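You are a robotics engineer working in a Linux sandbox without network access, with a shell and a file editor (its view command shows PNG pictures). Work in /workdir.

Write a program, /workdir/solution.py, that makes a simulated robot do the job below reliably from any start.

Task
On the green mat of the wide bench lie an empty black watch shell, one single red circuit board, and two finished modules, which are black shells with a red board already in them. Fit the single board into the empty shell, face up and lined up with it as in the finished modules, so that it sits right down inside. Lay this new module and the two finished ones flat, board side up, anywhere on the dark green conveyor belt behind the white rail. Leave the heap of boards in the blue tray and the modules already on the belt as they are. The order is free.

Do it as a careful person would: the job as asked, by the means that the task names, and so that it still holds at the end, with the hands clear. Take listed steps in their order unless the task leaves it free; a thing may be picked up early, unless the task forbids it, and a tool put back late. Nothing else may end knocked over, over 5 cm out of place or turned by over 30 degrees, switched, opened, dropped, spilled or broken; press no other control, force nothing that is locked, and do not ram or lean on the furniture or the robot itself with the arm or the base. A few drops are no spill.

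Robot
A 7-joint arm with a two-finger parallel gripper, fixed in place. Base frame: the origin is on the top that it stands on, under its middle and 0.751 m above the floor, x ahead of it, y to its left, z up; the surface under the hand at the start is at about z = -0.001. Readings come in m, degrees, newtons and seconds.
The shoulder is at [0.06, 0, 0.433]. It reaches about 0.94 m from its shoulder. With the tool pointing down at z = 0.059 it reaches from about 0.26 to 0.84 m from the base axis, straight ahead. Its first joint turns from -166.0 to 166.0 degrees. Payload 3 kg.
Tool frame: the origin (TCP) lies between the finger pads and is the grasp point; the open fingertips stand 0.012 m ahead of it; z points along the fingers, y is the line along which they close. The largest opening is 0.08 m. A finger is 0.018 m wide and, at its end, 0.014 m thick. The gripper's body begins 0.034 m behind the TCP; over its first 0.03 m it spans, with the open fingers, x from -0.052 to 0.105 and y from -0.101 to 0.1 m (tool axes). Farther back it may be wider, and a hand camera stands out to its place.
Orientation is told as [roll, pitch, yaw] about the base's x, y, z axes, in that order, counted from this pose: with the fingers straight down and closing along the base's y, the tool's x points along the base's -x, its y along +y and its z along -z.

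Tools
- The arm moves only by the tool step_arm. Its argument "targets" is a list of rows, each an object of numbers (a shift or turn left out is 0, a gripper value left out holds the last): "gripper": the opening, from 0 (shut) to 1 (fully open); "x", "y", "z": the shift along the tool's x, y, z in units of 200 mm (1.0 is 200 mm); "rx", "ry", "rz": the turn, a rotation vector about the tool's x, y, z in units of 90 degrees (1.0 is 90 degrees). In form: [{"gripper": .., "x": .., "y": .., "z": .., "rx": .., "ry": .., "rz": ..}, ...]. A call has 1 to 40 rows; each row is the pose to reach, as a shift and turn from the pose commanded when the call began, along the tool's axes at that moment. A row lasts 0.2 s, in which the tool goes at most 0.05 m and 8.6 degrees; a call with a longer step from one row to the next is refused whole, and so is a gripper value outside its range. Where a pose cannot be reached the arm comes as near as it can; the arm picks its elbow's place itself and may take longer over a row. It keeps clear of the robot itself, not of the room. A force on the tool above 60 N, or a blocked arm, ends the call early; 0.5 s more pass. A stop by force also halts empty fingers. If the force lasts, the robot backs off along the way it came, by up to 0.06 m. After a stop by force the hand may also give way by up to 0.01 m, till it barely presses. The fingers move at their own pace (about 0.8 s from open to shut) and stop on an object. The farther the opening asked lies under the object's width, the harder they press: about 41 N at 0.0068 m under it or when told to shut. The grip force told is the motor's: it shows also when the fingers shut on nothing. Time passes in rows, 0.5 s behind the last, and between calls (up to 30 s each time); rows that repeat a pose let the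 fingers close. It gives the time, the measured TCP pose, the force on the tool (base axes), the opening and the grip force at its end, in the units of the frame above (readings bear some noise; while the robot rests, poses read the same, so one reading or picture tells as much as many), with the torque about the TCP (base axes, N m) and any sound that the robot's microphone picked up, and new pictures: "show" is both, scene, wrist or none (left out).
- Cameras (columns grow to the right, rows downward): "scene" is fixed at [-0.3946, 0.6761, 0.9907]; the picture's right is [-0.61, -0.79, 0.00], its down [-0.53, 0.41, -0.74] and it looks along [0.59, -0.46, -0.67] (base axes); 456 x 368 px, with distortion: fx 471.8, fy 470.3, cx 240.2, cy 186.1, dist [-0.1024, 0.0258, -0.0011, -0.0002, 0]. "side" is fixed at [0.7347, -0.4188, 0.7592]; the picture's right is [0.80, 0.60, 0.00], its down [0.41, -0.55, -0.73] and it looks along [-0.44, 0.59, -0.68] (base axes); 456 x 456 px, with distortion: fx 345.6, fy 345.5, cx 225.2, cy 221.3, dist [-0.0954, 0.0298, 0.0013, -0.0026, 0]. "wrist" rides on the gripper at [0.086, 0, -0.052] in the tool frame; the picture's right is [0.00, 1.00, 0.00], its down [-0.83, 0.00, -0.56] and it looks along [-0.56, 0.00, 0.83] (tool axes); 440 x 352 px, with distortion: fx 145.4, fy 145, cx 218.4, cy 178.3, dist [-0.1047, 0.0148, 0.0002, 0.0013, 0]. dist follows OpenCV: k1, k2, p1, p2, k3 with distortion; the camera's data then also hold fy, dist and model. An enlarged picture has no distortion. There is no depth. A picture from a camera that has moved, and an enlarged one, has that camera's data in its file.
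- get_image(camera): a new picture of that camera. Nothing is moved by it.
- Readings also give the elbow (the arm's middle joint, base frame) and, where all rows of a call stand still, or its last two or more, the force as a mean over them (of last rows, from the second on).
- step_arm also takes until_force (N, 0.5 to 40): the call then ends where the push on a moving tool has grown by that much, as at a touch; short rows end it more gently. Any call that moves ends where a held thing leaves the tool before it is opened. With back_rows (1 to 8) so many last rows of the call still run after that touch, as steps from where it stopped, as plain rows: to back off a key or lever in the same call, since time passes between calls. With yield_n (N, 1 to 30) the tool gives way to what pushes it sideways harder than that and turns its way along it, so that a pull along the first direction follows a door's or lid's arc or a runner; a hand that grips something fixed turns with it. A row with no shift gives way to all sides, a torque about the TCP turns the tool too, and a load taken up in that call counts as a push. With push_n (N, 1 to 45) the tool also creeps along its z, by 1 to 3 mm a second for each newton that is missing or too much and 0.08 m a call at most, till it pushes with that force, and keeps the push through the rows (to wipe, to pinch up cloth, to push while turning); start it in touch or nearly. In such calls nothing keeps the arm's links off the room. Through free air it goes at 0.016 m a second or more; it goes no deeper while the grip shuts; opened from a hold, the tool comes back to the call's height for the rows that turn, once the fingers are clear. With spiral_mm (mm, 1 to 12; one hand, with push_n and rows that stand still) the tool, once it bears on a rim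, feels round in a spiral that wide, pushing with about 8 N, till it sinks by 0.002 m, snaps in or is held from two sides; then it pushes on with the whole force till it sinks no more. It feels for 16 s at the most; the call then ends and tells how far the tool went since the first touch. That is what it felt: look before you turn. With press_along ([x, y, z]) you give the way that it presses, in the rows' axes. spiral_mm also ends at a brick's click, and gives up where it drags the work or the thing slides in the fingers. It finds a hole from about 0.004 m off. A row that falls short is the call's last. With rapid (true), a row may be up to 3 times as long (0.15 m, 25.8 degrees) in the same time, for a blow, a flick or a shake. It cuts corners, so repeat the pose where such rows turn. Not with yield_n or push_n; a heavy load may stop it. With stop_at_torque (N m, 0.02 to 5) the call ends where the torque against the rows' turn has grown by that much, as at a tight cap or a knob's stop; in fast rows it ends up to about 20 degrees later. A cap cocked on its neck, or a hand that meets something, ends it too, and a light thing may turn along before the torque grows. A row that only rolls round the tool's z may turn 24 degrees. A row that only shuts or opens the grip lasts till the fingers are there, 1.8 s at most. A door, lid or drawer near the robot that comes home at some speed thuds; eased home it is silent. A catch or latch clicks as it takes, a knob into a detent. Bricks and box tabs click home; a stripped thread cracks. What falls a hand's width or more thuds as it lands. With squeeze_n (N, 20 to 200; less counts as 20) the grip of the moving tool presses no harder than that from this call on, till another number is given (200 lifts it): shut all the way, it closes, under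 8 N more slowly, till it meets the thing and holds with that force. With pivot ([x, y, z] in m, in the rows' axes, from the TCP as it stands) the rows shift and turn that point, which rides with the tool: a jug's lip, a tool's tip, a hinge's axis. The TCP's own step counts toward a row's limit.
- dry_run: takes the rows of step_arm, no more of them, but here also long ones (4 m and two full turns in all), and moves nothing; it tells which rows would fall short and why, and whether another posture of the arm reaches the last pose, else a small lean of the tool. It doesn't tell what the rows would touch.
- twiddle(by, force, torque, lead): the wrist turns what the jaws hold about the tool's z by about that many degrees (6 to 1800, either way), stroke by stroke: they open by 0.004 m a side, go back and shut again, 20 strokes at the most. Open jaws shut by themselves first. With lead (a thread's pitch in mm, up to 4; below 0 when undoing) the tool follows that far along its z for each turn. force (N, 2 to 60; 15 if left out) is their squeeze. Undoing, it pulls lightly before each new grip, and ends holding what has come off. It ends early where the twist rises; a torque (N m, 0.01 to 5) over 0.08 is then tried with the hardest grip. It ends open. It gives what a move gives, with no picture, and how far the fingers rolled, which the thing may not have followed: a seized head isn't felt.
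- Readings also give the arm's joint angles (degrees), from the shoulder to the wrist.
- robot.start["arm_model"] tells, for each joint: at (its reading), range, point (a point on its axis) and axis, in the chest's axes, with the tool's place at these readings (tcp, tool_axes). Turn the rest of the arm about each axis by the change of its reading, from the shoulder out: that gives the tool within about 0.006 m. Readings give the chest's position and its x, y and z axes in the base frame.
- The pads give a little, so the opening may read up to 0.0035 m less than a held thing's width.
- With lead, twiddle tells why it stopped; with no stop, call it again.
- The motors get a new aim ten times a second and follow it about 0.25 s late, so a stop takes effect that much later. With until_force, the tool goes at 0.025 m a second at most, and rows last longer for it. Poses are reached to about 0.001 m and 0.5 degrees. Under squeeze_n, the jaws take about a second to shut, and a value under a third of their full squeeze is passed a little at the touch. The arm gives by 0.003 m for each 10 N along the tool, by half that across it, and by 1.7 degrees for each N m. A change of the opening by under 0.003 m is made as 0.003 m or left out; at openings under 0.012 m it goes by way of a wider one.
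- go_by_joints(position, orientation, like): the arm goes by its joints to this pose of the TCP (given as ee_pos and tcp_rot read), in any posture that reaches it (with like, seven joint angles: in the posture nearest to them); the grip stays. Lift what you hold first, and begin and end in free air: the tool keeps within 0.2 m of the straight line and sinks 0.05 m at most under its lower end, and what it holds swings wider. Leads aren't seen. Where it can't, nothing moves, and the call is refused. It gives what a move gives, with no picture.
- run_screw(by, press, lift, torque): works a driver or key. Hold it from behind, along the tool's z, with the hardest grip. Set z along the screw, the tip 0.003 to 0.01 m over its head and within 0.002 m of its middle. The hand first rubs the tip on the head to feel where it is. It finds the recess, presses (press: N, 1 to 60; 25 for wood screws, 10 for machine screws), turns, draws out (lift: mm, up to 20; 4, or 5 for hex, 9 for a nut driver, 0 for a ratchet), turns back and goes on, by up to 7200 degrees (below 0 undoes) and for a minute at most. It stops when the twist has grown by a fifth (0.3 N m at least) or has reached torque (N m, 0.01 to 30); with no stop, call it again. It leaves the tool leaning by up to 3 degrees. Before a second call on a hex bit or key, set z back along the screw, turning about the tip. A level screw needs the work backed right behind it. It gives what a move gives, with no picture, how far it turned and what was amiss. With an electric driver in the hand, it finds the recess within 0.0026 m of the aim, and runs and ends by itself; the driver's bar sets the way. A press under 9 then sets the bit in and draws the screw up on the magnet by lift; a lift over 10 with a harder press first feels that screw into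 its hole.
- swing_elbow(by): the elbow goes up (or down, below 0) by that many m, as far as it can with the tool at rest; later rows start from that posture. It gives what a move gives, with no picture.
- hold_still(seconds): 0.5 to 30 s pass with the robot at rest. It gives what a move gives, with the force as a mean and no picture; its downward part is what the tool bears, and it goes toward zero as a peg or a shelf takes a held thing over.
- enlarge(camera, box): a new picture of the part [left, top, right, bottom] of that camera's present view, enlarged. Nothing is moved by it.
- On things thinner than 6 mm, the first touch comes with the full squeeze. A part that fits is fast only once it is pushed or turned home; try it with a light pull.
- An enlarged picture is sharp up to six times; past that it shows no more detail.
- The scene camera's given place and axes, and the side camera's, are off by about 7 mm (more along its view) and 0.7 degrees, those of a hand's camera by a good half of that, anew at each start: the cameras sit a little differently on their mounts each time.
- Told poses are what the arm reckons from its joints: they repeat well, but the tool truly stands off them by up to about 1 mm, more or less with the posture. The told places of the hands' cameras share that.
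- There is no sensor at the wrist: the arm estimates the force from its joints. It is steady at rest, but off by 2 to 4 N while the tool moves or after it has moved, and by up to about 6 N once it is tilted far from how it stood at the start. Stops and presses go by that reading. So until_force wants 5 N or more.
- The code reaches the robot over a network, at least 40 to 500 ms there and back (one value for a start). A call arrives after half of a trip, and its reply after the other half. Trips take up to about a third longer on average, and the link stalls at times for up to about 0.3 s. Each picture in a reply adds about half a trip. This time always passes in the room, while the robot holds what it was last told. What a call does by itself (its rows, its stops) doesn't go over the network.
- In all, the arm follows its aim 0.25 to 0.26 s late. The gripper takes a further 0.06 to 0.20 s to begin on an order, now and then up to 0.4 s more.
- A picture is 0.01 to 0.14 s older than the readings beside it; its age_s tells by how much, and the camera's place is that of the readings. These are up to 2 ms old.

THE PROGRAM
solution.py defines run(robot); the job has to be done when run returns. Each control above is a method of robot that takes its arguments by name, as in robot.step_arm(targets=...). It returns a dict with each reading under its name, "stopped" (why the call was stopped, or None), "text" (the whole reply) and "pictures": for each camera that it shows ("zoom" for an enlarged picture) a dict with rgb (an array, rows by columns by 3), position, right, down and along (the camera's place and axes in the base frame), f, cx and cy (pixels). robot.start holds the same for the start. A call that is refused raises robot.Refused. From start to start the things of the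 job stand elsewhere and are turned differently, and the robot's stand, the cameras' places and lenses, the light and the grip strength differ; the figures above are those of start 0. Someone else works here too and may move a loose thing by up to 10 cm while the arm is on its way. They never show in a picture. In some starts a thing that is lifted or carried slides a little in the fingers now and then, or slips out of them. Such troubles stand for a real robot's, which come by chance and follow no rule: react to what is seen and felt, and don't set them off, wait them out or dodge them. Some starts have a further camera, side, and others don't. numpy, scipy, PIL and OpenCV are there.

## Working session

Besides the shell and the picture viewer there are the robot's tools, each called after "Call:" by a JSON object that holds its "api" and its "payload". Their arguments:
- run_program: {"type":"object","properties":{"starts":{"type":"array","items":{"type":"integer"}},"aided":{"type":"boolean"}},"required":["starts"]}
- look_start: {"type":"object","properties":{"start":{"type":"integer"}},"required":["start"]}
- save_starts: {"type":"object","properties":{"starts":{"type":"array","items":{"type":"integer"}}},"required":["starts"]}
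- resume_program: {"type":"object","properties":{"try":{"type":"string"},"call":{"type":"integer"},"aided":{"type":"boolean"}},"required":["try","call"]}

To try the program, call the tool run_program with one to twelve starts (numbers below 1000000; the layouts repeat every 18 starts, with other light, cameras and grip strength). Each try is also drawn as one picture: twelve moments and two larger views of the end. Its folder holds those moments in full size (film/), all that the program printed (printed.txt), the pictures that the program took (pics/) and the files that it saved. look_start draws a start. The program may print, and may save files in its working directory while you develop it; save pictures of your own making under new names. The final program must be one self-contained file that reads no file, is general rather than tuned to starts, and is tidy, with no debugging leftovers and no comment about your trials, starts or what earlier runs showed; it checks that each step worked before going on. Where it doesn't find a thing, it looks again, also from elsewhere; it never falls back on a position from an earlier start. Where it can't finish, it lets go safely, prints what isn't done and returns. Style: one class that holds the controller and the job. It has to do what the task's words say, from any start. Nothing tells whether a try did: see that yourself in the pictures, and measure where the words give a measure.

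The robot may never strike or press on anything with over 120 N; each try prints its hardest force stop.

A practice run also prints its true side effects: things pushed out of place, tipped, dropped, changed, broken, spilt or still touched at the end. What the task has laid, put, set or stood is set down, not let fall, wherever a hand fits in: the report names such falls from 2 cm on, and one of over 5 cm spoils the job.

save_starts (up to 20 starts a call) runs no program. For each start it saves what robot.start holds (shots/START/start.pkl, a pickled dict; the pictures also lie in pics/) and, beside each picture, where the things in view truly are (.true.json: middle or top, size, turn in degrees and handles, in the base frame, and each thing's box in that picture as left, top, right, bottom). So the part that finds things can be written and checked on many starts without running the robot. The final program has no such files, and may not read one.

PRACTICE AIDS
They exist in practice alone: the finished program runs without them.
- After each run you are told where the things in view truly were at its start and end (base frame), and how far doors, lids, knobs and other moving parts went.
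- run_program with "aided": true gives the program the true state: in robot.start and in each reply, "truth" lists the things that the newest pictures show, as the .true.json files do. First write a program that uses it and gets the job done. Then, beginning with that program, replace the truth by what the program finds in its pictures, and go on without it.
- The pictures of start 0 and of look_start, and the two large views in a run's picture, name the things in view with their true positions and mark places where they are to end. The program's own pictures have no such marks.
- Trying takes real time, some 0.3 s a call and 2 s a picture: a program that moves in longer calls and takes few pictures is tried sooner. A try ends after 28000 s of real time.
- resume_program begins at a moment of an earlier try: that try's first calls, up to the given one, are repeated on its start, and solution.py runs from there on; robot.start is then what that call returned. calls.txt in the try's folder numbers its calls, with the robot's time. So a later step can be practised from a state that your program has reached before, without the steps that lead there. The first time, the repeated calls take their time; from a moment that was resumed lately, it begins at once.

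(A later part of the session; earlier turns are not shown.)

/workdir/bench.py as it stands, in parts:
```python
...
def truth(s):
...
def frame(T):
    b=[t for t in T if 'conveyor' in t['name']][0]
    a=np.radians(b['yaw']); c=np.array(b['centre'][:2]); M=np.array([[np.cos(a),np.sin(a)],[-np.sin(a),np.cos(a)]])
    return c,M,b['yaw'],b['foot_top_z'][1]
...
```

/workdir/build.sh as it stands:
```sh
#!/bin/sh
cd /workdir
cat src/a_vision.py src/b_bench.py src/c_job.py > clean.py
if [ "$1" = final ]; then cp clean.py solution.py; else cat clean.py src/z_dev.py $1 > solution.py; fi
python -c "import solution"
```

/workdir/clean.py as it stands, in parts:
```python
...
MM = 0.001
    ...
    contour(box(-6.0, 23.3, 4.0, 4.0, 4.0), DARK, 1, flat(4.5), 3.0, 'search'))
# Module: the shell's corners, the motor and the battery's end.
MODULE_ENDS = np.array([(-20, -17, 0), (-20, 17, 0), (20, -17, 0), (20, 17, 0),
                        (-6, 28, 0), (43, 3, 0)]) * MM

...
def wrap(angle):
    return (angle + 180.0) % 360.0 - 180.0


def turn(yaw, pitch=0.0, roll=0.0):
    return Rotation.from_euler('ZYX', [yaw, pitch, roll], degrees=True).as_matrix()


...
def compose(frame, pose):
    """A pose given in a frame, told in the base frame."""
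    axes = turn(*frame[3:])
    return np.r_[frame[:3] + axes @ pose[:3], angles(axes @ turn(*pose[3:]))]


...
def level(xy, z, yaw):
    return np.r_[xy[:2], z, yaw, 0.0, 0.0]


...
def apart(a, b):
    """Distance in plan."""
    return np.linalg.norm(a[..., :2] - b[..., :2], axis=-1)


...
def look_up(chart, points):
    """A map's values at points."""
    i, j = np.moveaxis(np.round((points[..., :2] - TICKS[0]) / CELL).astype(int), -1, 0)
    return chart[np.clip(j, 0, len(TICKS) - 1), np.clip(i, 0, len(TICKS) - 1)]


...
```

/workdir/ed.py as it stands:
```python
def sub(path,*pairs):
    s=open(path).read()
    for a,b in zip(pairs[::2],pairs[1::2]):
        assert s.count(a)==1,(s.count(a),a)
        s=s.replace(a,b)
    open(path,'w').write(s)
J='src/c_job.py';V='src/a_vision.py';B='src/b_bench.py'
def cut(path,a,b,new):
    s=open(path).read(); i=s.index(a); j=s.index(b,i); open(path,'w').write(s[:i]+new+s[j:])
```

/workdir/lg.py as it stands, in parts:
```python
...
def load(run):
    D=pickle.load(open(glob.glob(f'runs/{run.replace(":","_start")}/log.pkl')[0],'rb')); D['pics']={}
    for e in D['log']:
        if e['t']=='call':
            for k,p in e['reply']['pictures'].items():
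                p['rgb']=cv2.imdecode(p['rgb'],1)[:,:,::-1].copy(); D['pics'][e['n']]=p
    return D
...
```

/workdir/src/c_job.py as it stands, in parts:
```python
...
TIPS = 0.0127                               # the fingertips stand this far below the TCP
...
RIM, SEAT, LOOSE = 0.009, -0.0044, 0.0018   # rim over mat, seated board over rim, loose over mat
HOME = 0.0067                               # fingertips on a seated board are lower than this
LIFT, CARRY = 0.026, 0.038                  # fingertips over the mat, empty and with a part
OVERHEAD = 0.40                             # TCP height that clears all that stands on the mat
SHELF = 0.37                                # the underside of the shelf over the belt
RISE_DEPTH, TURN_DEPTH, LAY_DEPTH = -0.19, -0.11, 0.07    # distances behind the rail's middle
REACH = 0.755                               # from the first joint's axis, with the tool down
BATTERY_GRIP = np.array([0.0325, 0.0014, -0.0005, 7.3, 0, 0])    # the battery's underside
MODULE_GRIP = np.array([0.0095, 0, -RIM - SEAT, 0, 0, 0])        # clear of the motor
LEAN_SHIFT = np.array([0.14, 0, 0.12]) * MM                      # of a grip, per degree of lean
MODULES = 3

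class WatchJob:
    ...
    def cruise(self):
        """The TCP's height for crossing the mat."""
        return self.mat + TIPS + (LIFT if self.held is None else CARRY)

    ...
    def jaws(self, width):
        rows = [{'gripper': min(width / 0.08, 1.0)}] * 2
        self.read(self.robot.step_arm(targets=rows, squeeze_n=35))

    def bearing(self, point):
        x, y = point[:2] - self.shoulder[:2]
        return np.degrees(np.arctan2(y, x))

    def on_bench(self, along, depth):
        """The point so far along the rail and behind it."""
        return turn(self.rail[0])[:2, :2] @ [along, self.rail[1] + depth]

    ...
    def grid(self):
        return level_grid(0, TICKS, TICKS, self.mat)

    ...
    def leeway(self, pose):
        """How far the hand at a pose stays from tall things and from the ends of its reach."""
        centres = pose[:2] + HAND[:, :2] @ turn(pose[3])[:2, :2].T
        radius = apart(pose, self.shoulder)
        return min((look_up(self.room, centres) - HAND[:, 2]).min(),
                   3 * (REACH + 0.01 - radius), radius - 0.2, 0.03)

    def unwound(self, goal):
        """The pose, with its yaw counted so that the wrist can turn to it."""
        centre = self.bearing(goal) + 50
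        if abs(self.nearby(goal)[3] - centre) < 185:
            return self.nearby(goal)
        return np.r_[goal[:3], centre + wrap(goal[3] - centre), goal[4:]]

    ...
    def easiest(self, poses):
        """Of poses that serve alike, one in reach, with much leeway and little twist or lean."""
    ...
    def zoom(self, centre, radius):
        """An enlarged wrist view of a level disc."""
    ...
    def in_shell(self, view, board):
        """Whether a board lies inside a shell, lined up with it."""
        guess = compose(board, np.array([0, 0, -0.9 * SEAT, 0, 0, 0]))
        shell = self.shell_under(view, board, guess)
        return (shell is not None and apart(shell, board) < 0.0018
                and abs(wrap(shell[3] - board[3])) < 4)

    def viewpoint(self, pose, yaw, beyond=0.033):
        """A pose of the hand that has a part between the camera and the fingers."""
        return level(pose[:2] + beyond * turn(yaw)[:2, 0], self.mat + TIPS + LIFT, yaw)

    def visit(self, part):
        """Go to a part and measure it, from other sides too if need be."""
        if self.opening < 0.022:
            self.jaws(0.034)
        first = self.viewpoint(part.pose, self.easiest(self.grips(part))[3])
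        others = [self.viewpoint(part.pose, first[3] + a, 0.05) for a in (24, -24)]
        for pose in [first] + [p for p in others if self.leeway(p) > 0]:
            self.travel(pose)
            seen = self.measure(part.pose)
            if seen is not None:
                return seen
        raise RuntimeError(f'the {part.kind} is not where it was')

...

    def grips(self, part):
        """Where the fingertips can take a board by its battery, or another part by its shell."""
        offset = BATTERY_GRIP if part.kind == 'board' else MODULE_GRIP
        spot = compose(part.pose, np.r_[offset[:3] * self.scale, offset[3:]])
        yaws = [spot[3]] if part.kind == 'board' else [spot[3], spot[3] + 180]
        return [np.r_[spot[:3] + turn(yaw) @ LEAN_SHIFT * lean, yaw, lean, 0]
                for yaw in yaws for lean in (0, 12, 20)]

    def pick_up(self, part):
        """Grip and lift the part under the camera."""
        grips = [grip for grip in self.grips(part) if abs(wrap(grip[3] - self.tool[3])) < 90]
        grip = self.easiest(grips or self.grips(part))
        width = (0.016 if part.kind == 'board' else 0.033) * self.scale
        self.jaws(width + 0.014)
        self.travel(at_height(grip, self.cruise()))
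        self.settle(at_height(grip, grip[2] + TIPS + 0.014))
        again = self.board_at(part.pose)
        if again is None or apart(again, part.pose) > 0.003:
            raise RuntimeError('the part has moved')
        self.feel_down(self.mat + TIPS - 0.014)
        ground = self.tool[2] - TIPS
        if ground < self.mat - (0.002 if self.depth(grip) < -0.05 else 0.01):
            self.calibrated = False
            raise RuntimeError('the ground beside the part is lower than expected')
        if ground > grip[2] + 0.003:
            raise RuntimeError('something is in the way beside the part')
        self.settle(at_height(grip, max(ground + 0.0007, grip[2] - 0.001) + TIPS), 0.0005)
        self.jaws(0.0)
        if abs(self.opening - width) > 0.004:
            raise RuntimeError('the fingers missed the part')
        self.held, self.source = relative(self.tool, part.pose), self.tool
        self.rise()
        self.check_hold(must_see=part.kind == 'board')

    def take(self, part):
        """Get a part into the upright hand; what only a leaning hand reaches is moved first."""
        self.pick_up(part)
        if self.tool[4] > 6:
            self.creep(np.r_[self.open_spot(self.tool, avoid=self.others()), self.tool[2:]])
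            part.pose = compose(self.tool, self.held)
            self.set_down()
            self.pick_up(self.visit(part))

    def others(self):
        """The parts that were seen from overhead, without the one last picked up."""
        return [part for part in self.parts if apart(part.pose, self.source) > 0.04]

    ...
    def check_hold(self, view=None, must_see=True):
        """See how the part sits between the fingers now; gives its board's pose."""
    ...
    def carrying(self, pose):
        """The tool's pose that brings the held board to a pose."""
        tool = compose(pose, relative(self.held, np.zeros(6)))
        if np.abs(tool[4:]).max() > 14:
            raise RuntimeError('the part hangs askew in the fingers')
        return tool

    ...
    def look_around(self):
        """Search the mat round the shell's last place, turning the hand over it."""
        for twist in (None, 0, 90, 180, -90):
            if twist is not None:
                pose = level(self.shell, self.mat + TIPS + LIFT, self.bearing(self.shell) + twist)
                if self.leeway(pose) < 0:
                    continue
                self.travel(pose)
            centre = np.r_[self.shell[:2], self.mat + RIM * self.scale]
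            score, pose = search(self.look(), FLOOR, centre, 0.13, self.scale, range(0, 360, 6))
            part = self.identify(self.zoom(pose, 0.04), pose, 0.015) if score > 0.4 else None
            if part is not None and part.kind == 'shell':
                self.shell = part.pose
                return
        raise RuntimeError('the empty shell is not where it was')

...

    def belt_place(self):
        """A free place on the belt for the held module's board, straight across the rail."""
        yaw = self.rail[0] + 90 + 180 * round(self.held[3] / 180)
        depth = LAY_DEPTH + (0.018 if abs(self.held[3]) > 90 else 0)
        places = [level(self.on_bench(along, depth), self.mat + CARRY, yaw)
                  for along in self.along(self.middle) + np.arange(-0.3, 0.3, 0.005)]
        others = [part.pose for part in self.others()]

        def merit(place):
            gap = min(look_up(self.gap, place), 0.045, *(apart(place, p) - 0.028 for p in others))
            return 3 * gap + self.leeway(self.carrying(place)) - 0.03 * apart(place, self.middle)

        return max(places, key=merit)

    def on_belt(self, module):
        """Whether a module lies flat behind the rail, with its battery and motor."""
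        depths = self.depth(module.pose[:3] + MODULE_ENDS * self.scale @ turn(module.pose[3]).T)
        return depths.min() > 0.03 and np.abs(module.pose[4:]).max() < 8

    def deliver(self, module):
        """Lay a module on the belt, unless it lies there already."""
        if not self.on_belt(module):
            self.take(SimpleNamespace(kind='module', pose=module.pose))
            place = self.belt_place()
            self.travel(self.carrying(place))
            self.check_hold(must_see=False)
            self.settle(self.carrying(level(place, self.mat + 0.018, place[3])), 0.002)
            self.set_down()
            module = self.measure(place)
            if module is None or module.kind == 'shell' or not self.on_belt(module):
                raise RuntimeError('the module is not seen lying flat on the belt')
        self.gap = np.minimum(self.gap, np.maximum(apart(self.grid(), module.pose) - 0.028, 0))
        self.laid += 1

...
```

```bash
cd /workdir && cat bench.py | head -30; python - <<'E'
import pickle,numpy as np,glob,os
from bench import truth,frame
import clean as C
for s in range(18):
    T=truth(s); st=pickle.load(open(f'shots/{s}/start.pkl','rb')); c,M,yaw,z=frame(T)
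    sh=np.array(st['chest position'])+st['arm_model']['point'][0]
    out='%2d sh %s rail %.3f'%(s,np.round(sh[:2],2),-(M@(sh[:2]-c))[1]-0.2)
    for n in ('cured watch module','wet-glued watch module','black watch shell'):
        t=[t for t in T if t['name']==n]
        if not t: out+=' | -'; continue
        p=np.r_[t[0]['centre'],t[0]['yaw'],0,0]; g=C.compose(p,C.BATTERY_GRIP)
        b=np.degrees(np.arctan2(*(g[:2]-sh[:2])[::-1]))
        out+=' | r %.3f->%.3f rel %4.0f'%(C.apart(p,sh),C.apart(g,sh),C.wrap(g[3]-b))
    print(out)
n=m=0
for d in sorted(glob.glob('runs/*/log.pkl')):
    if d[5:8] not in('009','010','014','016','021','023'): continue
    L=pickle.load(open(d,'rb'))['log']
    sn=[e['ctx'][-1] for e in L if e['t']=='call' and 'snap' in str(e['reply'].get('heard'))]
    print(d[5:-8].replace('_start',':'),sn,end='; ')
E
```

```text
import pickle,json,sys,os,numpy as np
def truth(s):
    out=[];seen=set()
    for c in ['scene','wrist','side']:
        f=f'shots/{s}/pics/000_{c}.true.json'
        if not os.path.exists(f): continue
        for th in json.load(open(f))['things']:
            p=th.get('centre',th.get('top')); k=(th['name'],tuple(p))
            if k not in seen: seen.add(k); out.append(th)
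    return out
def frame(T):
    b=[t for t in T if 'conveyor' in t['name']][0]
    a=np.radians(b['yaw']); c=np.array(b['centre'][:2]); M=np.array([[np.cos(a),np.sin(a)],[-np.sin(a),np.cos(a)]])
    return c,M,b['yaw'],b['foot_top_z'][1]
if __name__=='__main__':
  for s in sorted(map(int,os.listdir('shots'))):
    d=pickle.load(open(f'shots/{s}/start.pkl','rb')); T=truth(s); c,M,yaw,z=frame(T)
    f=lambda p:np.round(M@(np.array(p[:2])-c),3)
    txt=f"{s:3d} z{z:.3f} yaw{yaw:5.0f} base{f([0,0])} tcp{f(d['ee_pos'])} {d['ee_pos'][2]:.2f} {len(d['pictures'])}"
    for nm in ['black watch shell','wet-glued watch module','cured watch module']:
        for t in T:
            if t['name']==nm: txt+=f" {nm[:3]}{f(t['centre'])}{(t['yaw']-yaw+180)%360-180:.0f} t{t['tilt']} {t['size'][0]}"
    w=d['pictures']['wrist']; txt+=f" f{w['f']} {w['rgb'].shape[:2]}"
    print(txt)
 0 sh [0.06 0.  ] rail 0.565 | r 0.253->0.284 rel  -12 | r 0.355->0.352 rel  -89 | r 0.486->0.507 rel   53
 1 sh [0.06 0.  ] rail 0.584 | r 0.238->0.267 rel  -20 | r 0.375->0.368 rel  -94 | r 0.496->0.514 rel   60
 2 sh [0.06 0.  ] rail 0.541 | r 0.298->0.273 rel -133 | r 0.574->0.544 rel -150 | r 0.668->0.659 rel -100
 3 sh [0.06 0.  ] rail 0.565 | r 0.280->0.258 rel -125 | r 0.562->0.533 rel -146 | r 0.654->0.668 rel   68
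 4 sh [ 0.06 -0.  ] rail 0.581 | r 0.245->0.275 rel  -18 | r 0.370->0.364 rel  -93 | r 0.488->0.520 rel   20
 5 sh [0.06 0.  ] rail 0.543 | r 0.300->0.275 rel -133 | r 0.574->0.545 rel -150 | r 0.694->0.708 rel   68
 6 sh [0.06 0.  ] rail 0.551 | r 0.326->0.301 rel -134 | r 0.600->0.571 rel -151 | r 0.693->0.690 rel  -90
 7 sh [0.06 0.  ] rail 0.551 | r 0.296->0.272 rel -131 | r 0.573->0.544 rel -149 | r 0.655->0.687 rel   -6
 8 sh [ 0.06 -0.  ] rail 0.572 | r 0.243->0.273 rel  -15 | r 0.362->0.357 rel  -91 | r 0.493->0.462 rel -154
 9 sh [0.06 0.  ] rail 0.580 | r 0.279->0.258 rel -122 | r 0.564->0.536 rel -144 | r 0.655->0.630 rel -137
10 sh [0.06 0.  ] rail 0.535 | r 0.323->0.296 rel -137 | r 0.594->0.564 rel -152 | r 0.637->0.611 rel -138
11 sh [0.06 0.  ] rail 0.579 | r 0.286->0.265 rel -123 | r 0.568->0.540 rel -145 | r 0.680->0.677 rel   98
12 sh [ 0.06 -0.  ] rail 0.528 | r 0.472->0.505 rel    7 | r 0.418->0.435 rel  -53 | r 0.537->0.537 rel   94
13 sh [ 0.06 -0.  ] rail 0.545 | r 0.270->0.246 rel -129 | r 0.549->0.520 rel -148 | r 0.613->0.589 rel  142
14 sh [0.06 0.  ] rail 0.562 | r 0.307->0.283 rel -130 | r 0.586->0.557 rel -148 | r 0.676->0.668 rel  108
15 sh [0.06 0.  ] rail 0.535 | r 0.310->0.284 rel -136 | r 0.583->0.553 rel -151 | r 0.637->0.605 rel  167
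16 sh [ 0.06 -0.  ] rail 0.571 | r 0.257->0.288 rel  -13 | r 0.362->0.358 rel  -88 | r 0.499->0.508 rel  -68
17 sh [0.06 0.  ] rail 0.568 | r 0.294->0.271 rel -127 | r 0.574->0.546 rel -146 | r 0.663->0.689 rel  -29
009:0 ['press']; 009:1 ['press']; 009:12 ['press']; 009:2 ['press']; 009:3 ['press']; 009:5 ['press']; 010:10 ['press']; 010:11 ['press']; 010:13 ['press']; 010:14 ['press']; 010:15 ['press']; 010:16 ['press']; 010:17 ['press']; 010:4 []; 010:6 ['feel_down']; 010:7 ['press']; 010:8 ['feel_down']; 010:9 []; 014:11 ['press']; 014:17 ['press']; 014:20 ['press']; 014:21 ['press']; 014:23 ['press']; 014:24 ['press']; 014:4 ['press']; 014:9 ['press']; 016:11 ['press']; 016:17 ['press']; 016:25 ['press']; 016:26 []; 021:26 ['feel_down']; 021:32 ['press']; 021:40 ['press']; 021:43 ['press']; 021:49 ['press']; 021:50 ['feel_down']; 023:30 ['press']; 023:35 ['press']; 023:58 ['press']; 023:59 ['press']; 023:62 ['feel_down']; 023:69 ['press']; 023:70 ['press']; 023:74 ['press']; 
```

```bash
cd /workdir && cp -r src src_shellgrip && python - <<'E'
from ed import *
sub(J,"""LIFT, CARRY = 0.026, 0.038                  # fingertips over the mat, empty and with a part
""","""LIFT = 0.026                                # fingertips over the mat while the hand crosses it
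""",
"""RISE_DEPTH, TURN_DEPTH, LAY_DEPTH = -0.19, -0.11, 0.07    # distances behind the rail's middle""",
"""RISE_DEPTH, TURN_DEPTH, LAY_DEPTH = -0.19, -0.11, 0.048   # distances behind the rail's middle""",
"""BATTERY_GRIP = np.array([0.0325, 0.0014, -0.0005, 7.3, 0, 0])    # the battery's underside
MODULE_GRIP = np.array([0.0095, 0, -RIM - SEAT, 0, 0, 0])        # clear of the motor
LEAN_SHIFT = np.array([0.14, 0, 0.12]) * MM                      # of a grip, per degree of lean
""","""BATTERY = np.array([0.0325, 0.0014, -0.0005, 7.3, 0, 0])  # its underside, in the board's frame
LEAN_SHIFT = np.array([0.14, 0, 0.12]) * MM               # of a grip, per degree of lean
""",
"return self.mat + TIPS + (LIFT if self.held is None else CARRY)","return self.mat + TIPS + LIFT",
"squeeze_n=35","squeeze_n=25",
"return level(pose[:2] + beyond * turn(yaw)[:2, 0], self.mat + TIPS + LIFT, yaw)","return level(pose[:2] + beyond * turn(yaw)[:2, 0], self.cruise(), yaw)",
"pose = level(self.shell, self.mat + TIPS + LIFT, self.bearing(self.shell) + twist)","pose = level(self.shell, self.cruise(), self.bearing(self.shell) + twist)",
"first = self.viewpoint(part.pose, self.easiest(self.grips(part))[3])","first = self.viewpoint(part.pose, part.pose[3] + BATTERY[3])",
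"if self.tool[4] > 6:","if abs(self.tool[4]) > 6:")
cut(J,"    def grips(self, part):","        self.jaws(width + 0.014)",'''    def grips(self, part):
        """Where the fingertips, upright or leaning, can take a board or module by its battery."""
        spot = compose(part.pose, np.r_[BATTERY[:3] * self.scale, BATTERY[3:]])
        if part.kind == 'module':
            spot[2] -= RIM + SEAT + BATTERY[2]
        return [np.r_[spot[:3] + turn(spot[3]) @ (LEAN_SHIFT * [a, 0, abs(a)]), spot[3], a, 0]
                for a in (0, 12, -12, 20)]

    def pick_up(self, part):
        """Grip and lift the part under the camera."""
        grip, width = self.easiest(self.grips(part)), 0.016 * self.scale
''')
sub(J,"""        self.check_hold(must_see=part.kind == 'board')
""","""        view = self.zoom(compose(self.tool, self.held), 0.036)
        board = self.check_hold(view)
        if part.kind == 'module' and not self.in_shell(view, board):
            print('DEV shell not seen in hand')
""")
cut(J,"    def belt_place(self):","    def on_belt(",'''    def outline(self, pose):
        """Points round a module's shell, motor and battery."""
        return pose[:3] + MODULE_ENDS * self.scale @ turn(pose[3]).T

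    def belt_place(self):
        """A free place for the held module's board on the belt, a little behind the rail."""
        places = []
        for twist in (0, 90, 180, 270):
            depth = LAY_DEPTH - (MODULE_ENDS @ turn(twist)[1]).min()
            places += [level(self.on_bench(along, depth), self.mat + LIFT, self.rail[0] + twist)
                       for along in self.along(self.middle) + np.arange(-0.3, 0.3, 0.01)]
        gap = np.min([self.gap, *(apart(self.grid(), p.pose) - 0.04 for p in self.others())], axis=0)

        def merit(place):
            tool = self.unwound(self.carrying(place))
            wound = max(abs(tool[3] - self.bearing(tool) - 50) - 130, 0)
            return (3 * min(look_up(gap, self.outline(place)).min(), 0.025) + self.leeway(tool)
                    - 0.03 * apart(place, self.middle) - 0.1 * self.depth(tool)
                    - 2e-5 * abs(tool[3] - self.tool[3]) - 5e-4 * wound)

        return max(places, key=merit)

''')
sub(J,"""        depths = self.depth(module.pose[:3] + MODULE_ENDS * self.scale @ turn(module.pose[3]).T)
        return depths.min() > 0.03 and np.abs(module.pose[4:]).max() < 8
""","""        depths = self.depth(self.outline(module.pose))
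        return depths.min() > 0.03 and np.abs(module.pose[4:]).max() < 8
""",
"""        self.gap = np.minimum(self.gap, np.maximum(apart(self.grid(), module.pose) - 0.028, 0))
""","""        for centre, radius in ((module.pose, 0.028), (compose(module.pose, BATTERY), 0.014)):
            self.gap = np.clip(apart(self.grid(), centre) - radius, 0, self.gap)
""")
sub(V,"""# Module: the shell's corners, the motor and the battery's end.
MODULE_ENDS = np.array([(-20, -17, 0), (-20, 17, 0), (20, -17, 0), (20, 17, 0),
                        (-6, 28, 0), (43, 3, 0)]) * MM""","""# Module: the shell's corners, the motor and the battery's corners.
MODULE_ENDS = np.array([(-20, -17, 0), (-20, 17, 0), (20, -17, 0), (20, 17, 0),
                        (-6, 28, 0), (44, -5, 0), (42, 11, 0)]) * MM""")
E
./build.sh; grep -n "CARRY\|_GRIP" solution.py; sed -n '/def pick_up/,/def others/p' src/c_job.py
```

```text
    def pick_up(self, part):
        """Grip and lift the part under the camera."""
        grip, width = self.easiest(self.grips(part)), 0.016 * self.scale
        self.jaws(width + 0.014)
        self.travel(at_height(grip, self.cruise()))
        self.settle(at_height(grip, grip[2] + TIPS + 0.014))
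        again = self.board_at(part.pose)
        if again is None or apart(again, part.pose) > 0.003:
            raise RuntimeError('the part has moved')
        self.feel_down(self.mat + TIPS - 0.014)
        ground = self.tool[2] - TIPS
        if ground < self.mat - (0.002 if self.depth(grip) < -0.05 else 0.01):
            self.calibrated = False
            raise RuntimeError('the ground beside the part is lower than expected')
        if ground > grip[2] + 0.003:
            raise RuntimeError('something is in the way beside the part')
        self.settle(at_height(grip, max(ground + 0.0007, grip[2] - 0.001) + TIPS), 0.0005)
        self.jaws(0.0)
        if abs(self.opening - width) > 0.004:
            raise RuntimeError('the fingers missed the part')
        self.held, self.source = relative(self.tool, part.pose), self.tool
        self.rise()
        view = self.zoom(compose(self.tool, self.held), 0.036)
        board = self.check_hold(view)
        if part.kind == 'module' and not self.in_shell(view, board):
            print('DEV shell not seen in hand')

    def take(self, part):
        """Get a part into the upright hand; what only a leaning hand reaches is moved first."""
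        self.pick_up(part)
        if abs(self.tool[4]) > 6:
            self.creep(np.r_[self.open_spot(self.tool, avoid=self.others()), self.tool[2:]])
            part.pose = compose(self.tool, self.held)
            self.set_down()
            self.pick_up(self.visit(part))

    def others(self):
```

Call:
{"api": "run_program", "payload": {"starts": [59,4,35,62,13,3], "aided": true}}

```text
start 59: the program ran to its end; ended at 310 s after 194 calls; force stops 0; side effects: none; picture: runs/028_start59/film.png
truly, at the start (base frame, m): wet-glued red circuit board middle [0.524, -0.047, 0.002], turned -136.0 degrees; work shell top [0.753, -0.037, 0.002], turned 60.0 degrees; black watch shell middle [0.753, -0.037, 0.002], turned 60.0 degrees; green conveyor belt middle [0.837, -0.283, -0.041], turned -136.0 degrees; wet-glued watch module middle [0.629, 0.085, 0.002], turned -150.0 degrees; cured watch module middle [0.341, 0.106, 0.002], turned -124.0 degrees; press lever middle [0.215, -0.104, 0.26], turned to -0.0 degrees (shut 0.0, open 88.0); black hard case middle [0.507, -0.447, 0.405], turned -171.0 degrees; lid of the hard case middle [0.507, -0.447, 0.417], turned to -0.0 degrees (shut 0.0, open 150.0); black door fob middle [0.503, -0.458, 0.424], turned -161.0 degrees; ram of the press middle [0.215, -0.052, 0.154], slid to 0.0 (shut 0.0, open 0.041); probe clamp of the tester middle [0.029, -0.27, 0.133], turned to 105.0 degrees (shut 0.0, open 105.0); black phone middle [0.598, -0.37, 0.405], turned -140.0 degrees; module tester plug middle [0.096, -0.478, 0.053], turned -136.0 degrees; black watch module middle [0.663, -0.309, 0.404], turned -58.0 degrees; fitted red circuit board middle [0.657, -0.289, 0.424], turned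 -118.0 degrees
truly, at the end (base frame, m): wet-glued red circuit board middle [0.752, -0.181, 0.001], turned 42.0 degrees; work shell top [0.747, -0.195, -0.002], turned 42.0 degrees; black watch shell middle [0.747, -0.195, -0.002], turned 42.0 degrees; green conveyor belt middle [0.837, -0.283, -0.041], turned -136.0 degrees; wet-glued watch module middle [0.707, -0.254, -0.002], turned 132.0 degrees; cured watch module middle [0.655, -0.302, -0.002], turned 133.0 degrees; black watch module middle [0.726, -0.196, 0.408], turned -144.0 degrees; fitted red circuit board middle [0.721, -0.21, 0.408], turned -144.0 degrees; fitted red circuit board middle [0.66, -0.237, 0.406], turned -149.0 degrees; black watch module middle [0.759, -0.177, 0.404], turned -55.0 degrees; black watch module middle [0.676, -0.236, 0.404], turned -149.0 degrees; red circuit board middle [0.769, -0.174, 0.427], turned 67.0 degrees; red circuit board middle [0.721, -0.212, 0.431], turned 13.0 degrees; fitted red circuit board middle [0.771, -0.183, 0.415], turned -55.0 degrees; black watch module middle [0.747, -0.222, 0.411], turned -141.0 degrees; fitted red circuit board middle [0.733, -0.229, 0.41], turned -141.0 degrees
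truly, parts that move: press lever turns from 0 (shut) to 88 (open) degrees: -0 at the start, -0 to -0 on the way, -0 at the end; lid of the hard case turns from 0 (shut) to 150 (open) degrees: -0 at the start, -0 to -0 on the way, -0 at the end; ram of the press slides from 0 (shut) to 41 (open) mm: 0 at the start, 0 to 0 on the way, 0 at the end; probe clamp of the tester turns from 0 (shut) to 105 (open) degrees: 105 at the start, 105 to 105 on the way, 105 at the end; slide table of the press slides from 0 (shut) to 75 (open) mm: 0 at the start, 0 to 0 on the way, 0 at the end
Trouble: a part slipped out of the fingers.
wall 345 cpu 27

start 4: the program ran to its end; ended at 252 s after 169 calls; force stops 0; side effects: none; picture: runs/028_start4/film.png
truly, at the start (base frame, m): wet-glued red circuit board middle [0.432, 0.206, 0.003], turned -39.0 degrees; work shell top [0.364, 0.382, 0.003], turned 65.0 degrees; black watch shell middle [0.364, 0.382, 0.003], turned 65.0 degrees; green conveyor belt middle [0.624, 0.548, -0.04], turned -39.0 degrees; wet-glued watch module middle [0.288, 0.291, 0.003], turned -53.0 degrees; cured watch module middle [0.305, 0.003, 0.003], turned -27.0 degrees; light blue tray middle [0.434, 0.548, 0.422], turned -51.0 degrees; small light blue tray middle [0.445, 0.564, 0.429], turned -49.0 degrees; heaped red circuit board middle [0.165, 0.527, 0.079], turned -76.0 degrees; black watch module middle [0.53, 0.455, 0.405], turned 42.0 degrees; heaped red circuit board middle [0.21, 0.537, 0.068], turned 1.0 degrees; heaped red circuit board middle [0.136, 0.494, 0.09], turned 93.0 degrees; red circuit board middle [0.526, 0.465, 0.428], turned 165.0 degrees; fitted red circuit board middle [0.534, 0.468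, 0.416], turned 42.0 degrees; heaped red circuit board middle [0.173, 0.573, 0.077], turned -107.0 degrees; heaped red circuit board middle [0.156, 0.512, 0.075], turned 71.0 degrees
truly, at the end (base frame, m): wet-glued red circuit board middle [0.517, 0.479, 0.002], turned -39.0 degrees; work shell top [0.502, 0.482, -0.001], turned -39.0 degrees; black watch shell middle [0.502, 0.482, -0.001], turned -39.0 degrees; green conveyor belt middle [0.624, 0.548, -0.04], turned -39.0 degrees; wet-glued watch module middle [0.573, 0.429, -0.001], turned -39.0 degrees; cured watch module middle [0.642, 0.369, -0.001], turned -39.0 degrees; black watch module middle [0.553, 0.425, 0.409], turned -46.0 degrees; black watch module middle [0.53, 0.455, 0.405], turned 42.0 degrees; red circuit board middle [0.526, 0.465, 0.428], turned 165.0 degrees; fitted red circuit board middle [0.567, 0.422, 0.409], turned -46.0 degrees; fitted red circuit board middle [0.534, 0.468, 0.416], turned 42.0 degrees; fitted red circuit board middle [0.602, 0.366, 0.407], turned -51.0 degrees; black watch module middle [0.599, 0.381, 0.405], turned -51.0 degrees; red circuit board middle [0.569, 0.422, 0.432], turned 111.0 degrees; light blue tray middle [0.434, 0.548, 0.422], turned -51.0 degrees; black watch module middle [0.576, 0.45, 0.412], turned -43.0 degrees
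truly, parts that move: slide table of the press slides from 0 (shut) to 75 (open) mm: 0 at the start, 0 to 0 on the way, 0 at the end; ram of the press slides from 0 (shut) to 41 (open) mm: 0 at the start, 0 to 0 on the way, 0 at the end; press lever turns from 0 (shut) to 88 (open) degrees: -0 at the start, -0 to -0 on the way, -0 at the end
wall 327 cpu 26

start 35: the program ran to its end; ended at 568 s after 337 calls; force stops 0; side effects: none; picture: runs/028_start35/film.png
truly, at the start (base frame, m): wet-glued red circuit board middle [0.455, 0.261, 0.001], turned -93.0 degrees; work shell top [0.575, 0.417, 0.001], turned 1.0 degrees; black watch shell middle [0.575, 0.417, 0.002], turned 1.0 degrees; green conveyor belt middle [0.845, 0.301, -0.042], turned -93.0 degrees; wet-glued watch module middle [0.442, 0.429, 0.002], turned -107.0 degrees; cured watch module middle [0.216, 0.249, 0.002], turned -81.0 degrees; lid of the hard case middle [0.714, -0.044, 0.415], turned to -0.0 degrees (shut 0.0, open 150.0); black phone middle [0.728, 0.075, 0.404], turned -97.0 degrees; press lever middle [0.267, 0.009, 0.259], turned to -0.0 degrees (shut 0.0, open 88.0); module tester plug middle [0.434, -0.346, 0.052], turned -93.0 degrees; fitted red circuit board middle [0.688, 0.087, 0.0], turned 135.0 degrees; black watch module middle [0.702, 0.082, -0.002], turned 135.0 degrees; yellow jar lid middle [0.818, 0.061, 0.428], turned -85.0 degrees; ram of the press middle [0.232, 0.047, 0.153], slid to 0.0 (shut 0.0, open 0.041); black watch module middle [0.734, 0.163, 0.404], turned -15.0 degrees; empty water bottle middle [0.819, -0.135, 0.511], turned -153.0 degrees
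truly, at the end (base frame, m): wet-glued red circuit board middle [0.718, 0.331, 0.0], turned 86.0 degrees; work shell top [0.725, 0.317, -0.003], turned 86.0 degrees; black watch shell middle [0.725, 0.317, -0.002], turned 86.0 degrees; green conveyor belt middle [0.845, 0.301, -0.042], turned -93.0 degrees; wet-glued watch module middle [0.737, 0.247, -0.002], turned 176.0 degrees; cured watch module middle [0.216, 0.249, 0.002], turned -81.0 degrees; bonded red circuit board middle [0.225, 0.237, 0.004], turned -81.0 degrees; slide table of the press middle [0.22, 0.048, 0.02], slid to 0.0 (shut 0.0, open 0.075); ram of the press middle [0.232, 0.047, 0.153], slid to 0.0 (shut 0.0, open 0.041); press lever middle [0.267, 0.009, 0.259], turned to -0.0 degrees (shut 0.0, open 88.0); heaped red circuit board middle [0.341, 0.652, 0.064], turned -111.0 degrees; heaped red circuit board middle [0.326, 0.657, 0.049], turned -102.0 degrees; heaped red circuit board middle [0.345, 0.676, 0.075], turned -42.0 degrees; heaped red circuit board middle [0.344, 0.667, 0.075], turned -34.0 degrees; heaped red circuit board middle [0.323, 0.675, 0.047], turned -157.0 degrees; heaped red circuit board middle [0.418, 0.644, 0.082], turned -36.0 degrees
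truly, parts that move: lid of the hard case turns from 0 (shut) to 150 (open) degrees: -0 at the start, -0 to -0 on the way, -0 at the end; press lever turns from 0 (shut) to 88 (open) degrees: -0 at the start, -0 to -0 on the way, -0 at the end; ram of the press slides from 0 (shut) to 41 (open) mm: 0 at the start, 0 to 0 on the way, 0 at the end; slide table of the press slides from 0 (shut) to 75 (open) mm: 0 at the start, 0 to 0 on the way, 0 at the end; socket rail switch turns from 0 (shut) to 90 (open) degrees: 90 at the start, 90 to 90 on the way, 90 at the end
Trouble: a pose is out of reach.
Trouble: a pose is out of reach.
Trouble: a pose is out of reach.
Trouble: a pose is out of reach.
Trouble: a pose is out of reach.
Trouble: a pose is out of reach.
Trouble: a pose is out of reach.
Trouble: a pose is out of reach.
Not done: 2 of 3 modules are laid on the belt, and 1 parts were last seen off it.
wall 541 cpu 33

start 62: the program ran to its end; ended at 337 s after 235 calls; force stops 0; side effects: none; picture: runs/028_start62/film.png
truly, at the start (base frame, m): wet-glued red circuit board middle [0.453, 0.146, -0.005], turned -46.0 degrees; work shell top [0.439, 0.315, -0.005], turned -123.0 degrees; black watch shell middle [0.439, 0.315, -0.004], turned -123.0 degrees; green conveyor belt middle [0.69, 0.459, -0.048], turned -46.0 degrees; wet-glued watch module middle [0.322, 0.25, -0.004], turned -60.0 degrees; cured watch module middle [0.3, -0.038, -0.004], turned -34.0 degrees; heaped red circuit board middle [0.157, 0.478, 0.072], turned 177.0 degrees; heaped red circuit board middle [0.199, 0.471, 0.083], turned 85.0 degrees; heaped red circuit board middle [0.138, 0.448, 0.073], turned -71.0 degrees; heaped red circuit board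 middle [0.137, 0.459, 0.07], turned -25.0 degrees; heaped red circuit board middle [0.232, 0.5, 0.071], turned -84.0 degrees; heaped red circuit board middle [0.171, 0.475, 0.061], turned 173.0 degrees; heaped red circuit board middle [0.221, 0.486, 0.067], turned 63.0 degrees; heaped red circuit board middle [0.167, 0.481, 0.061], turned -166.0 degrees; heaped red circuit board middle [0.182, 0.521, 0.061], turned 64.0 degrees; heaped red circuit board middle [0.106, 0.478, 0.063], turned 169.0 degrees
truly, at the end (base frame, m): wet-glued red circuit board middle [0.482, 0.496, -0.006], turned -136.0 degrees; work shell top [0.487, 0.51, -0.009], turned -137.0 degrees; black watch shell middle [0.487, 0.51, -0.008], turned -137.0 degrees; green conveyor belt middle [0.69, 0.459, -0.048], turned -46.0 degrees; wet-glued watch module middle [0.555, 0.398, -0.008], turned -47.0 degrees; cured watch module middle [0.617, 0.332, -0.008], turned -46.0 degrees; black watch module middle [0.603, 0.347, 0.401], turned -54.0 degrees; black watch module middle [0.584, 0.38, 0.398], turned 35.0 degrees; red circuit board middle [0.581, 0.39, 0.42], turned 157.0 degrees; fitted red circuit board middle [0.616, 0.342, 0.402], turned -54.0 degrees; fitted red circuit board middle [0.589, 0.392, 0.408], turned 35.0 degrees; fitted red circuit board middle [0.643, 0.282, 0.399], turned -59.0 degrees; black watch module middle [0.643, 0.297, 0.397], turned -59.0 degrees; red circuit board middle [0.618, 0.342, 0.424], turned 103.0 degrees; light blue tray middle [0.501, 0.484, 0.415], turned -58.0 degrees; black watch module middle [0.629, 0.368, 0.404], turned -51.0 degrees
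truly, parts that move: slide table of the press slides from 0 (shut) to 75 (open) mm: 0 at the start, 0 to 0 on the way, 0 at the end; ram of the press slides from 0 (shut) to 41 (open) mm: 0 at the start, 0 to 0 on the way, 0 at the end; press lever turns from 0 (shut) to 88 (open) degrees: -0 at the start, -0 to -0 on the way, -0 at the end
Trouble: a part slipped out of the fingers.
Trouble: a part slipped out of the fingers.
wall 424 cpu 30

start 13: the program ran to its end; ended at 334 s after 195 calls; force stops 0; side effects: none; picture: runs/028_start13/film.png
truly, at the start (base frame, m): wet-glued red circuit board middle [0.506, -0.039, -0.002], turned -132.0 degrees; work shell top [0.673, 0.001, -0.002], turned 137.0 degrees; black watch shell middle [0.673, 0.001, -0.001], turned 137.0 degrees; green conveyor belt middle [0.837, -0.25, -0.045], turned -132.0 degrees; wet-glued watch module middle [0.6, 0.1, -0.001], turned -146.0 degrees; cured watch module middle [0.311, 0.099, -0.001], turned -120.0 degrees; wet-glued red circuit board middle [0.593, 0.086, 0.001], turned -146.0 degrees; bonded red circuit board middle [0.311, 0.084, 0.001], turned -120.0 degrees; heaped red circuit board middle [0.66, 0.337, 0.061], turned -150.0 degrees; heaped red circuit board middle [0.715, 0.284, 0.079], turned -75.0 degrees; heaped red circuit board middle [0.651, 0.351, 0.046], turned -140.0 degrees; heaped red circuit board middle [0.723, 0.296, 0.083], turned 30.0 degrees; heaped red circuit board middle [0.678, 0.354, 0.072], turned -80.0 degrees; heaped red circuit board middle [0.671, 0.348, 0.072], turned -72.0 degrees; heaped red circuit board middle [0.658, 0.376, 0.067], turned -117.0 degrees; heaped red circuit board middle [0.704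, 0.33, 0.073], turned 135.0 degrees
truly, at the end (base frame, m): wet-glued red circuit board middle [0.743, -0.172, -0.003], turned 137.0 degrees; work shell top [0.758, -0.176, -0.006], turned 136.0 degrees; black watch shell middle [0.758, -0.176, -0.005], turned 136.0 degrees; green conveyor belt middle [0.837, -0.25, -0.045], turned -132.0 degrees; wet-glued watch module middle [0.711, -0.227, -0.005], turned 137.0 degrees; cured watch module middle [0.819, -0.109, -0.005], turned 137.0 degrees; black watch module middle [0.719, -0.172, 0.404], turned -139.0 degrees; fitted red circuit board middle [0.657, -0.218, 0.402], turned -144.0 degrees; black watch module middle [0.75, -0.151, 0.401], turned -51.0 degrees; black watch module middle [0.672, -0.216, 0.401], turned -144.0 degrees; red circuit board middle [0.76, -0.147, 0.423], turned 71.0 degrees; red circuit board middle [0.715, -0.188, 0.428], turned 18.0 degrees; black watch module middle [0.742, -0.196, 0.408], turned -136.0 degrees; fitted red circuit board middle [0.729, -0.205, 0.406], turned -136.0 degrees; black watch module middle [0.749, -0.192, 0.421], turned -89.0 degrees; fitted red circuit board middle [0.69, -0.245, 0.407], turned -174.0 degrees
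truly, parts that move: press lever turns from 0 (shut) to 88 (open) degrees: -0 at the start, -0 to -0 on the way, -0 at the end; lid of the hard case turns from 0 (shut) to 150 (open) degrees: 23.5 at the start, 23.5 to 23.5 on the way, 23.5 at the end; ram of the press slides from 0 (shut) to 41 (open) mm: 0 at the start, 0 to 0 on the way, 0 at the end; slide table of the press slides from 0 (shut) to 75 (open) mm: 0 at the start, 0 to 0 on the way, 0 at the end
Trouble: a part slipped out of the fingers.
DEV shell not seen in hand
wall 353 cpu 26

start 3: the program ran to its end; ended at 334 s after 198 calls; force stops 0; side effects: none; picture: runs/028_start3/film.png
truly, at the start (base frame, m): wet-glued red circuit board middle [0.509, -0.117, -0.005], turned -140.0 degrees; work shell top [0.706, -0.101, -0.005], turned 54.0 degrees; black watch shell middle [0.706, -0.101, -0.004], turned 54.0 degrees; green conveyor belt middle [0.806, -0.373, -0.048], turned -140.0 degrees; wet-glued watch module middle [0.622, 0.008, -0.004], turned -154.0 degrees; cured watch module middle [0.336, 0.048, -0.004], turned -128.0 degrees; black hard case middle [0.466, -0.515, 0.398], turned -175.0 degrees; press lever middle [0.197, -0.154, 0.253], turned to -0.0 degrees (shut 0.0, open 88.0); lid of the hard case middle [0.466, -0.515, 0.411], turned to -0.0 degrees (shut 0.0, open 150.0); black phone middle [0.562, -0.444, 0.398], turned -144.0 degrees; black door fob middle [0.462, -0.526, 0.418], turned -165.0 degrees; fitted red circuit board middle [0.633, -0.315, 0.399], turned -152.0 degrees; black watch module middle [0.63, -0.387, 0.398], turned -61.0 degrees; fitted red circuit board middle [0.626, -0.367, 0.418], turned -122.0 degrees; black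 watch module middle [0.649, -0.316, 0.398], turned -152.0 degrees; black watch module middle [0.64, -0.36, 0.416], turned -122.0 degrees
truly, at the end (base frame, m): wet-glued red circuit board middle [0.733, -0.258, -0.006], turned 39.0 degrees; work shell top [0.728, -0.272, -0.009], turned 39.0 degrees; black watch shell middle [0.728, -0.272, -0.008], turned 39.0 degrees; green conveyor belt middle [0.806, -0.373, -0.048], turned -140.0 degrees; wet-glued watch module middle [0.686, -0.33, -0.008], turned 129.0 degrees; cured watch module middle [0.631, -0.375, -0.008], turned 130.0 degrees; black watch module middle [0.701, -0.279, 0.401], turned -147.0 degrees; fitted red circuit board middle [0.695, -0.292, 0.402], turned -147.0 degrees; fitted red circuit board middle [0.633, -0.315, 0.399], turned -152.0 degrees; black watch module middle [0.735, -0.262, 0.398], turned -59.0 degrees; black watch module middle [0.649, -0.316, 0.398], turned -152.0 degrees; red circuit board middle [0.745, -0.26, 0.42], turned 63.0 degrees; red circuit board middle [0.694, -0.294, 0.425], turned 10.0 degrees; fitted red circuit board middle [0.746, -0.268, 0.408], turned -59.0 degrees; black watch module middle [0.72, -0.306, 0.405], turned -145.0 degrees; fitted red circuit board middle [0.706, -0.312, 0.403], turned -145.0 degrees
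truly, parts that move: press lever turns from 0 (shut) to 88 (open) degrees: -0 at the start, -0 to -0 on the way, -0 at the end; lid of the hard case turns from 0 (shut) to 150 (open) degrees: -0 at the start, -0 to -0 on the way, -0 at the end; ram of the press slides from 0 (shut) to 41 (open) mm: 0 at the start, 0 to 0 on the way, 0 at the end; slide table of the press slides from 0 (shut) to 75 (open) mm: 0 at the start, 0 to 0 on the way, 0 at the end
Trouble: a part slipped out of the fingers.
wall 355 cpu 26
```

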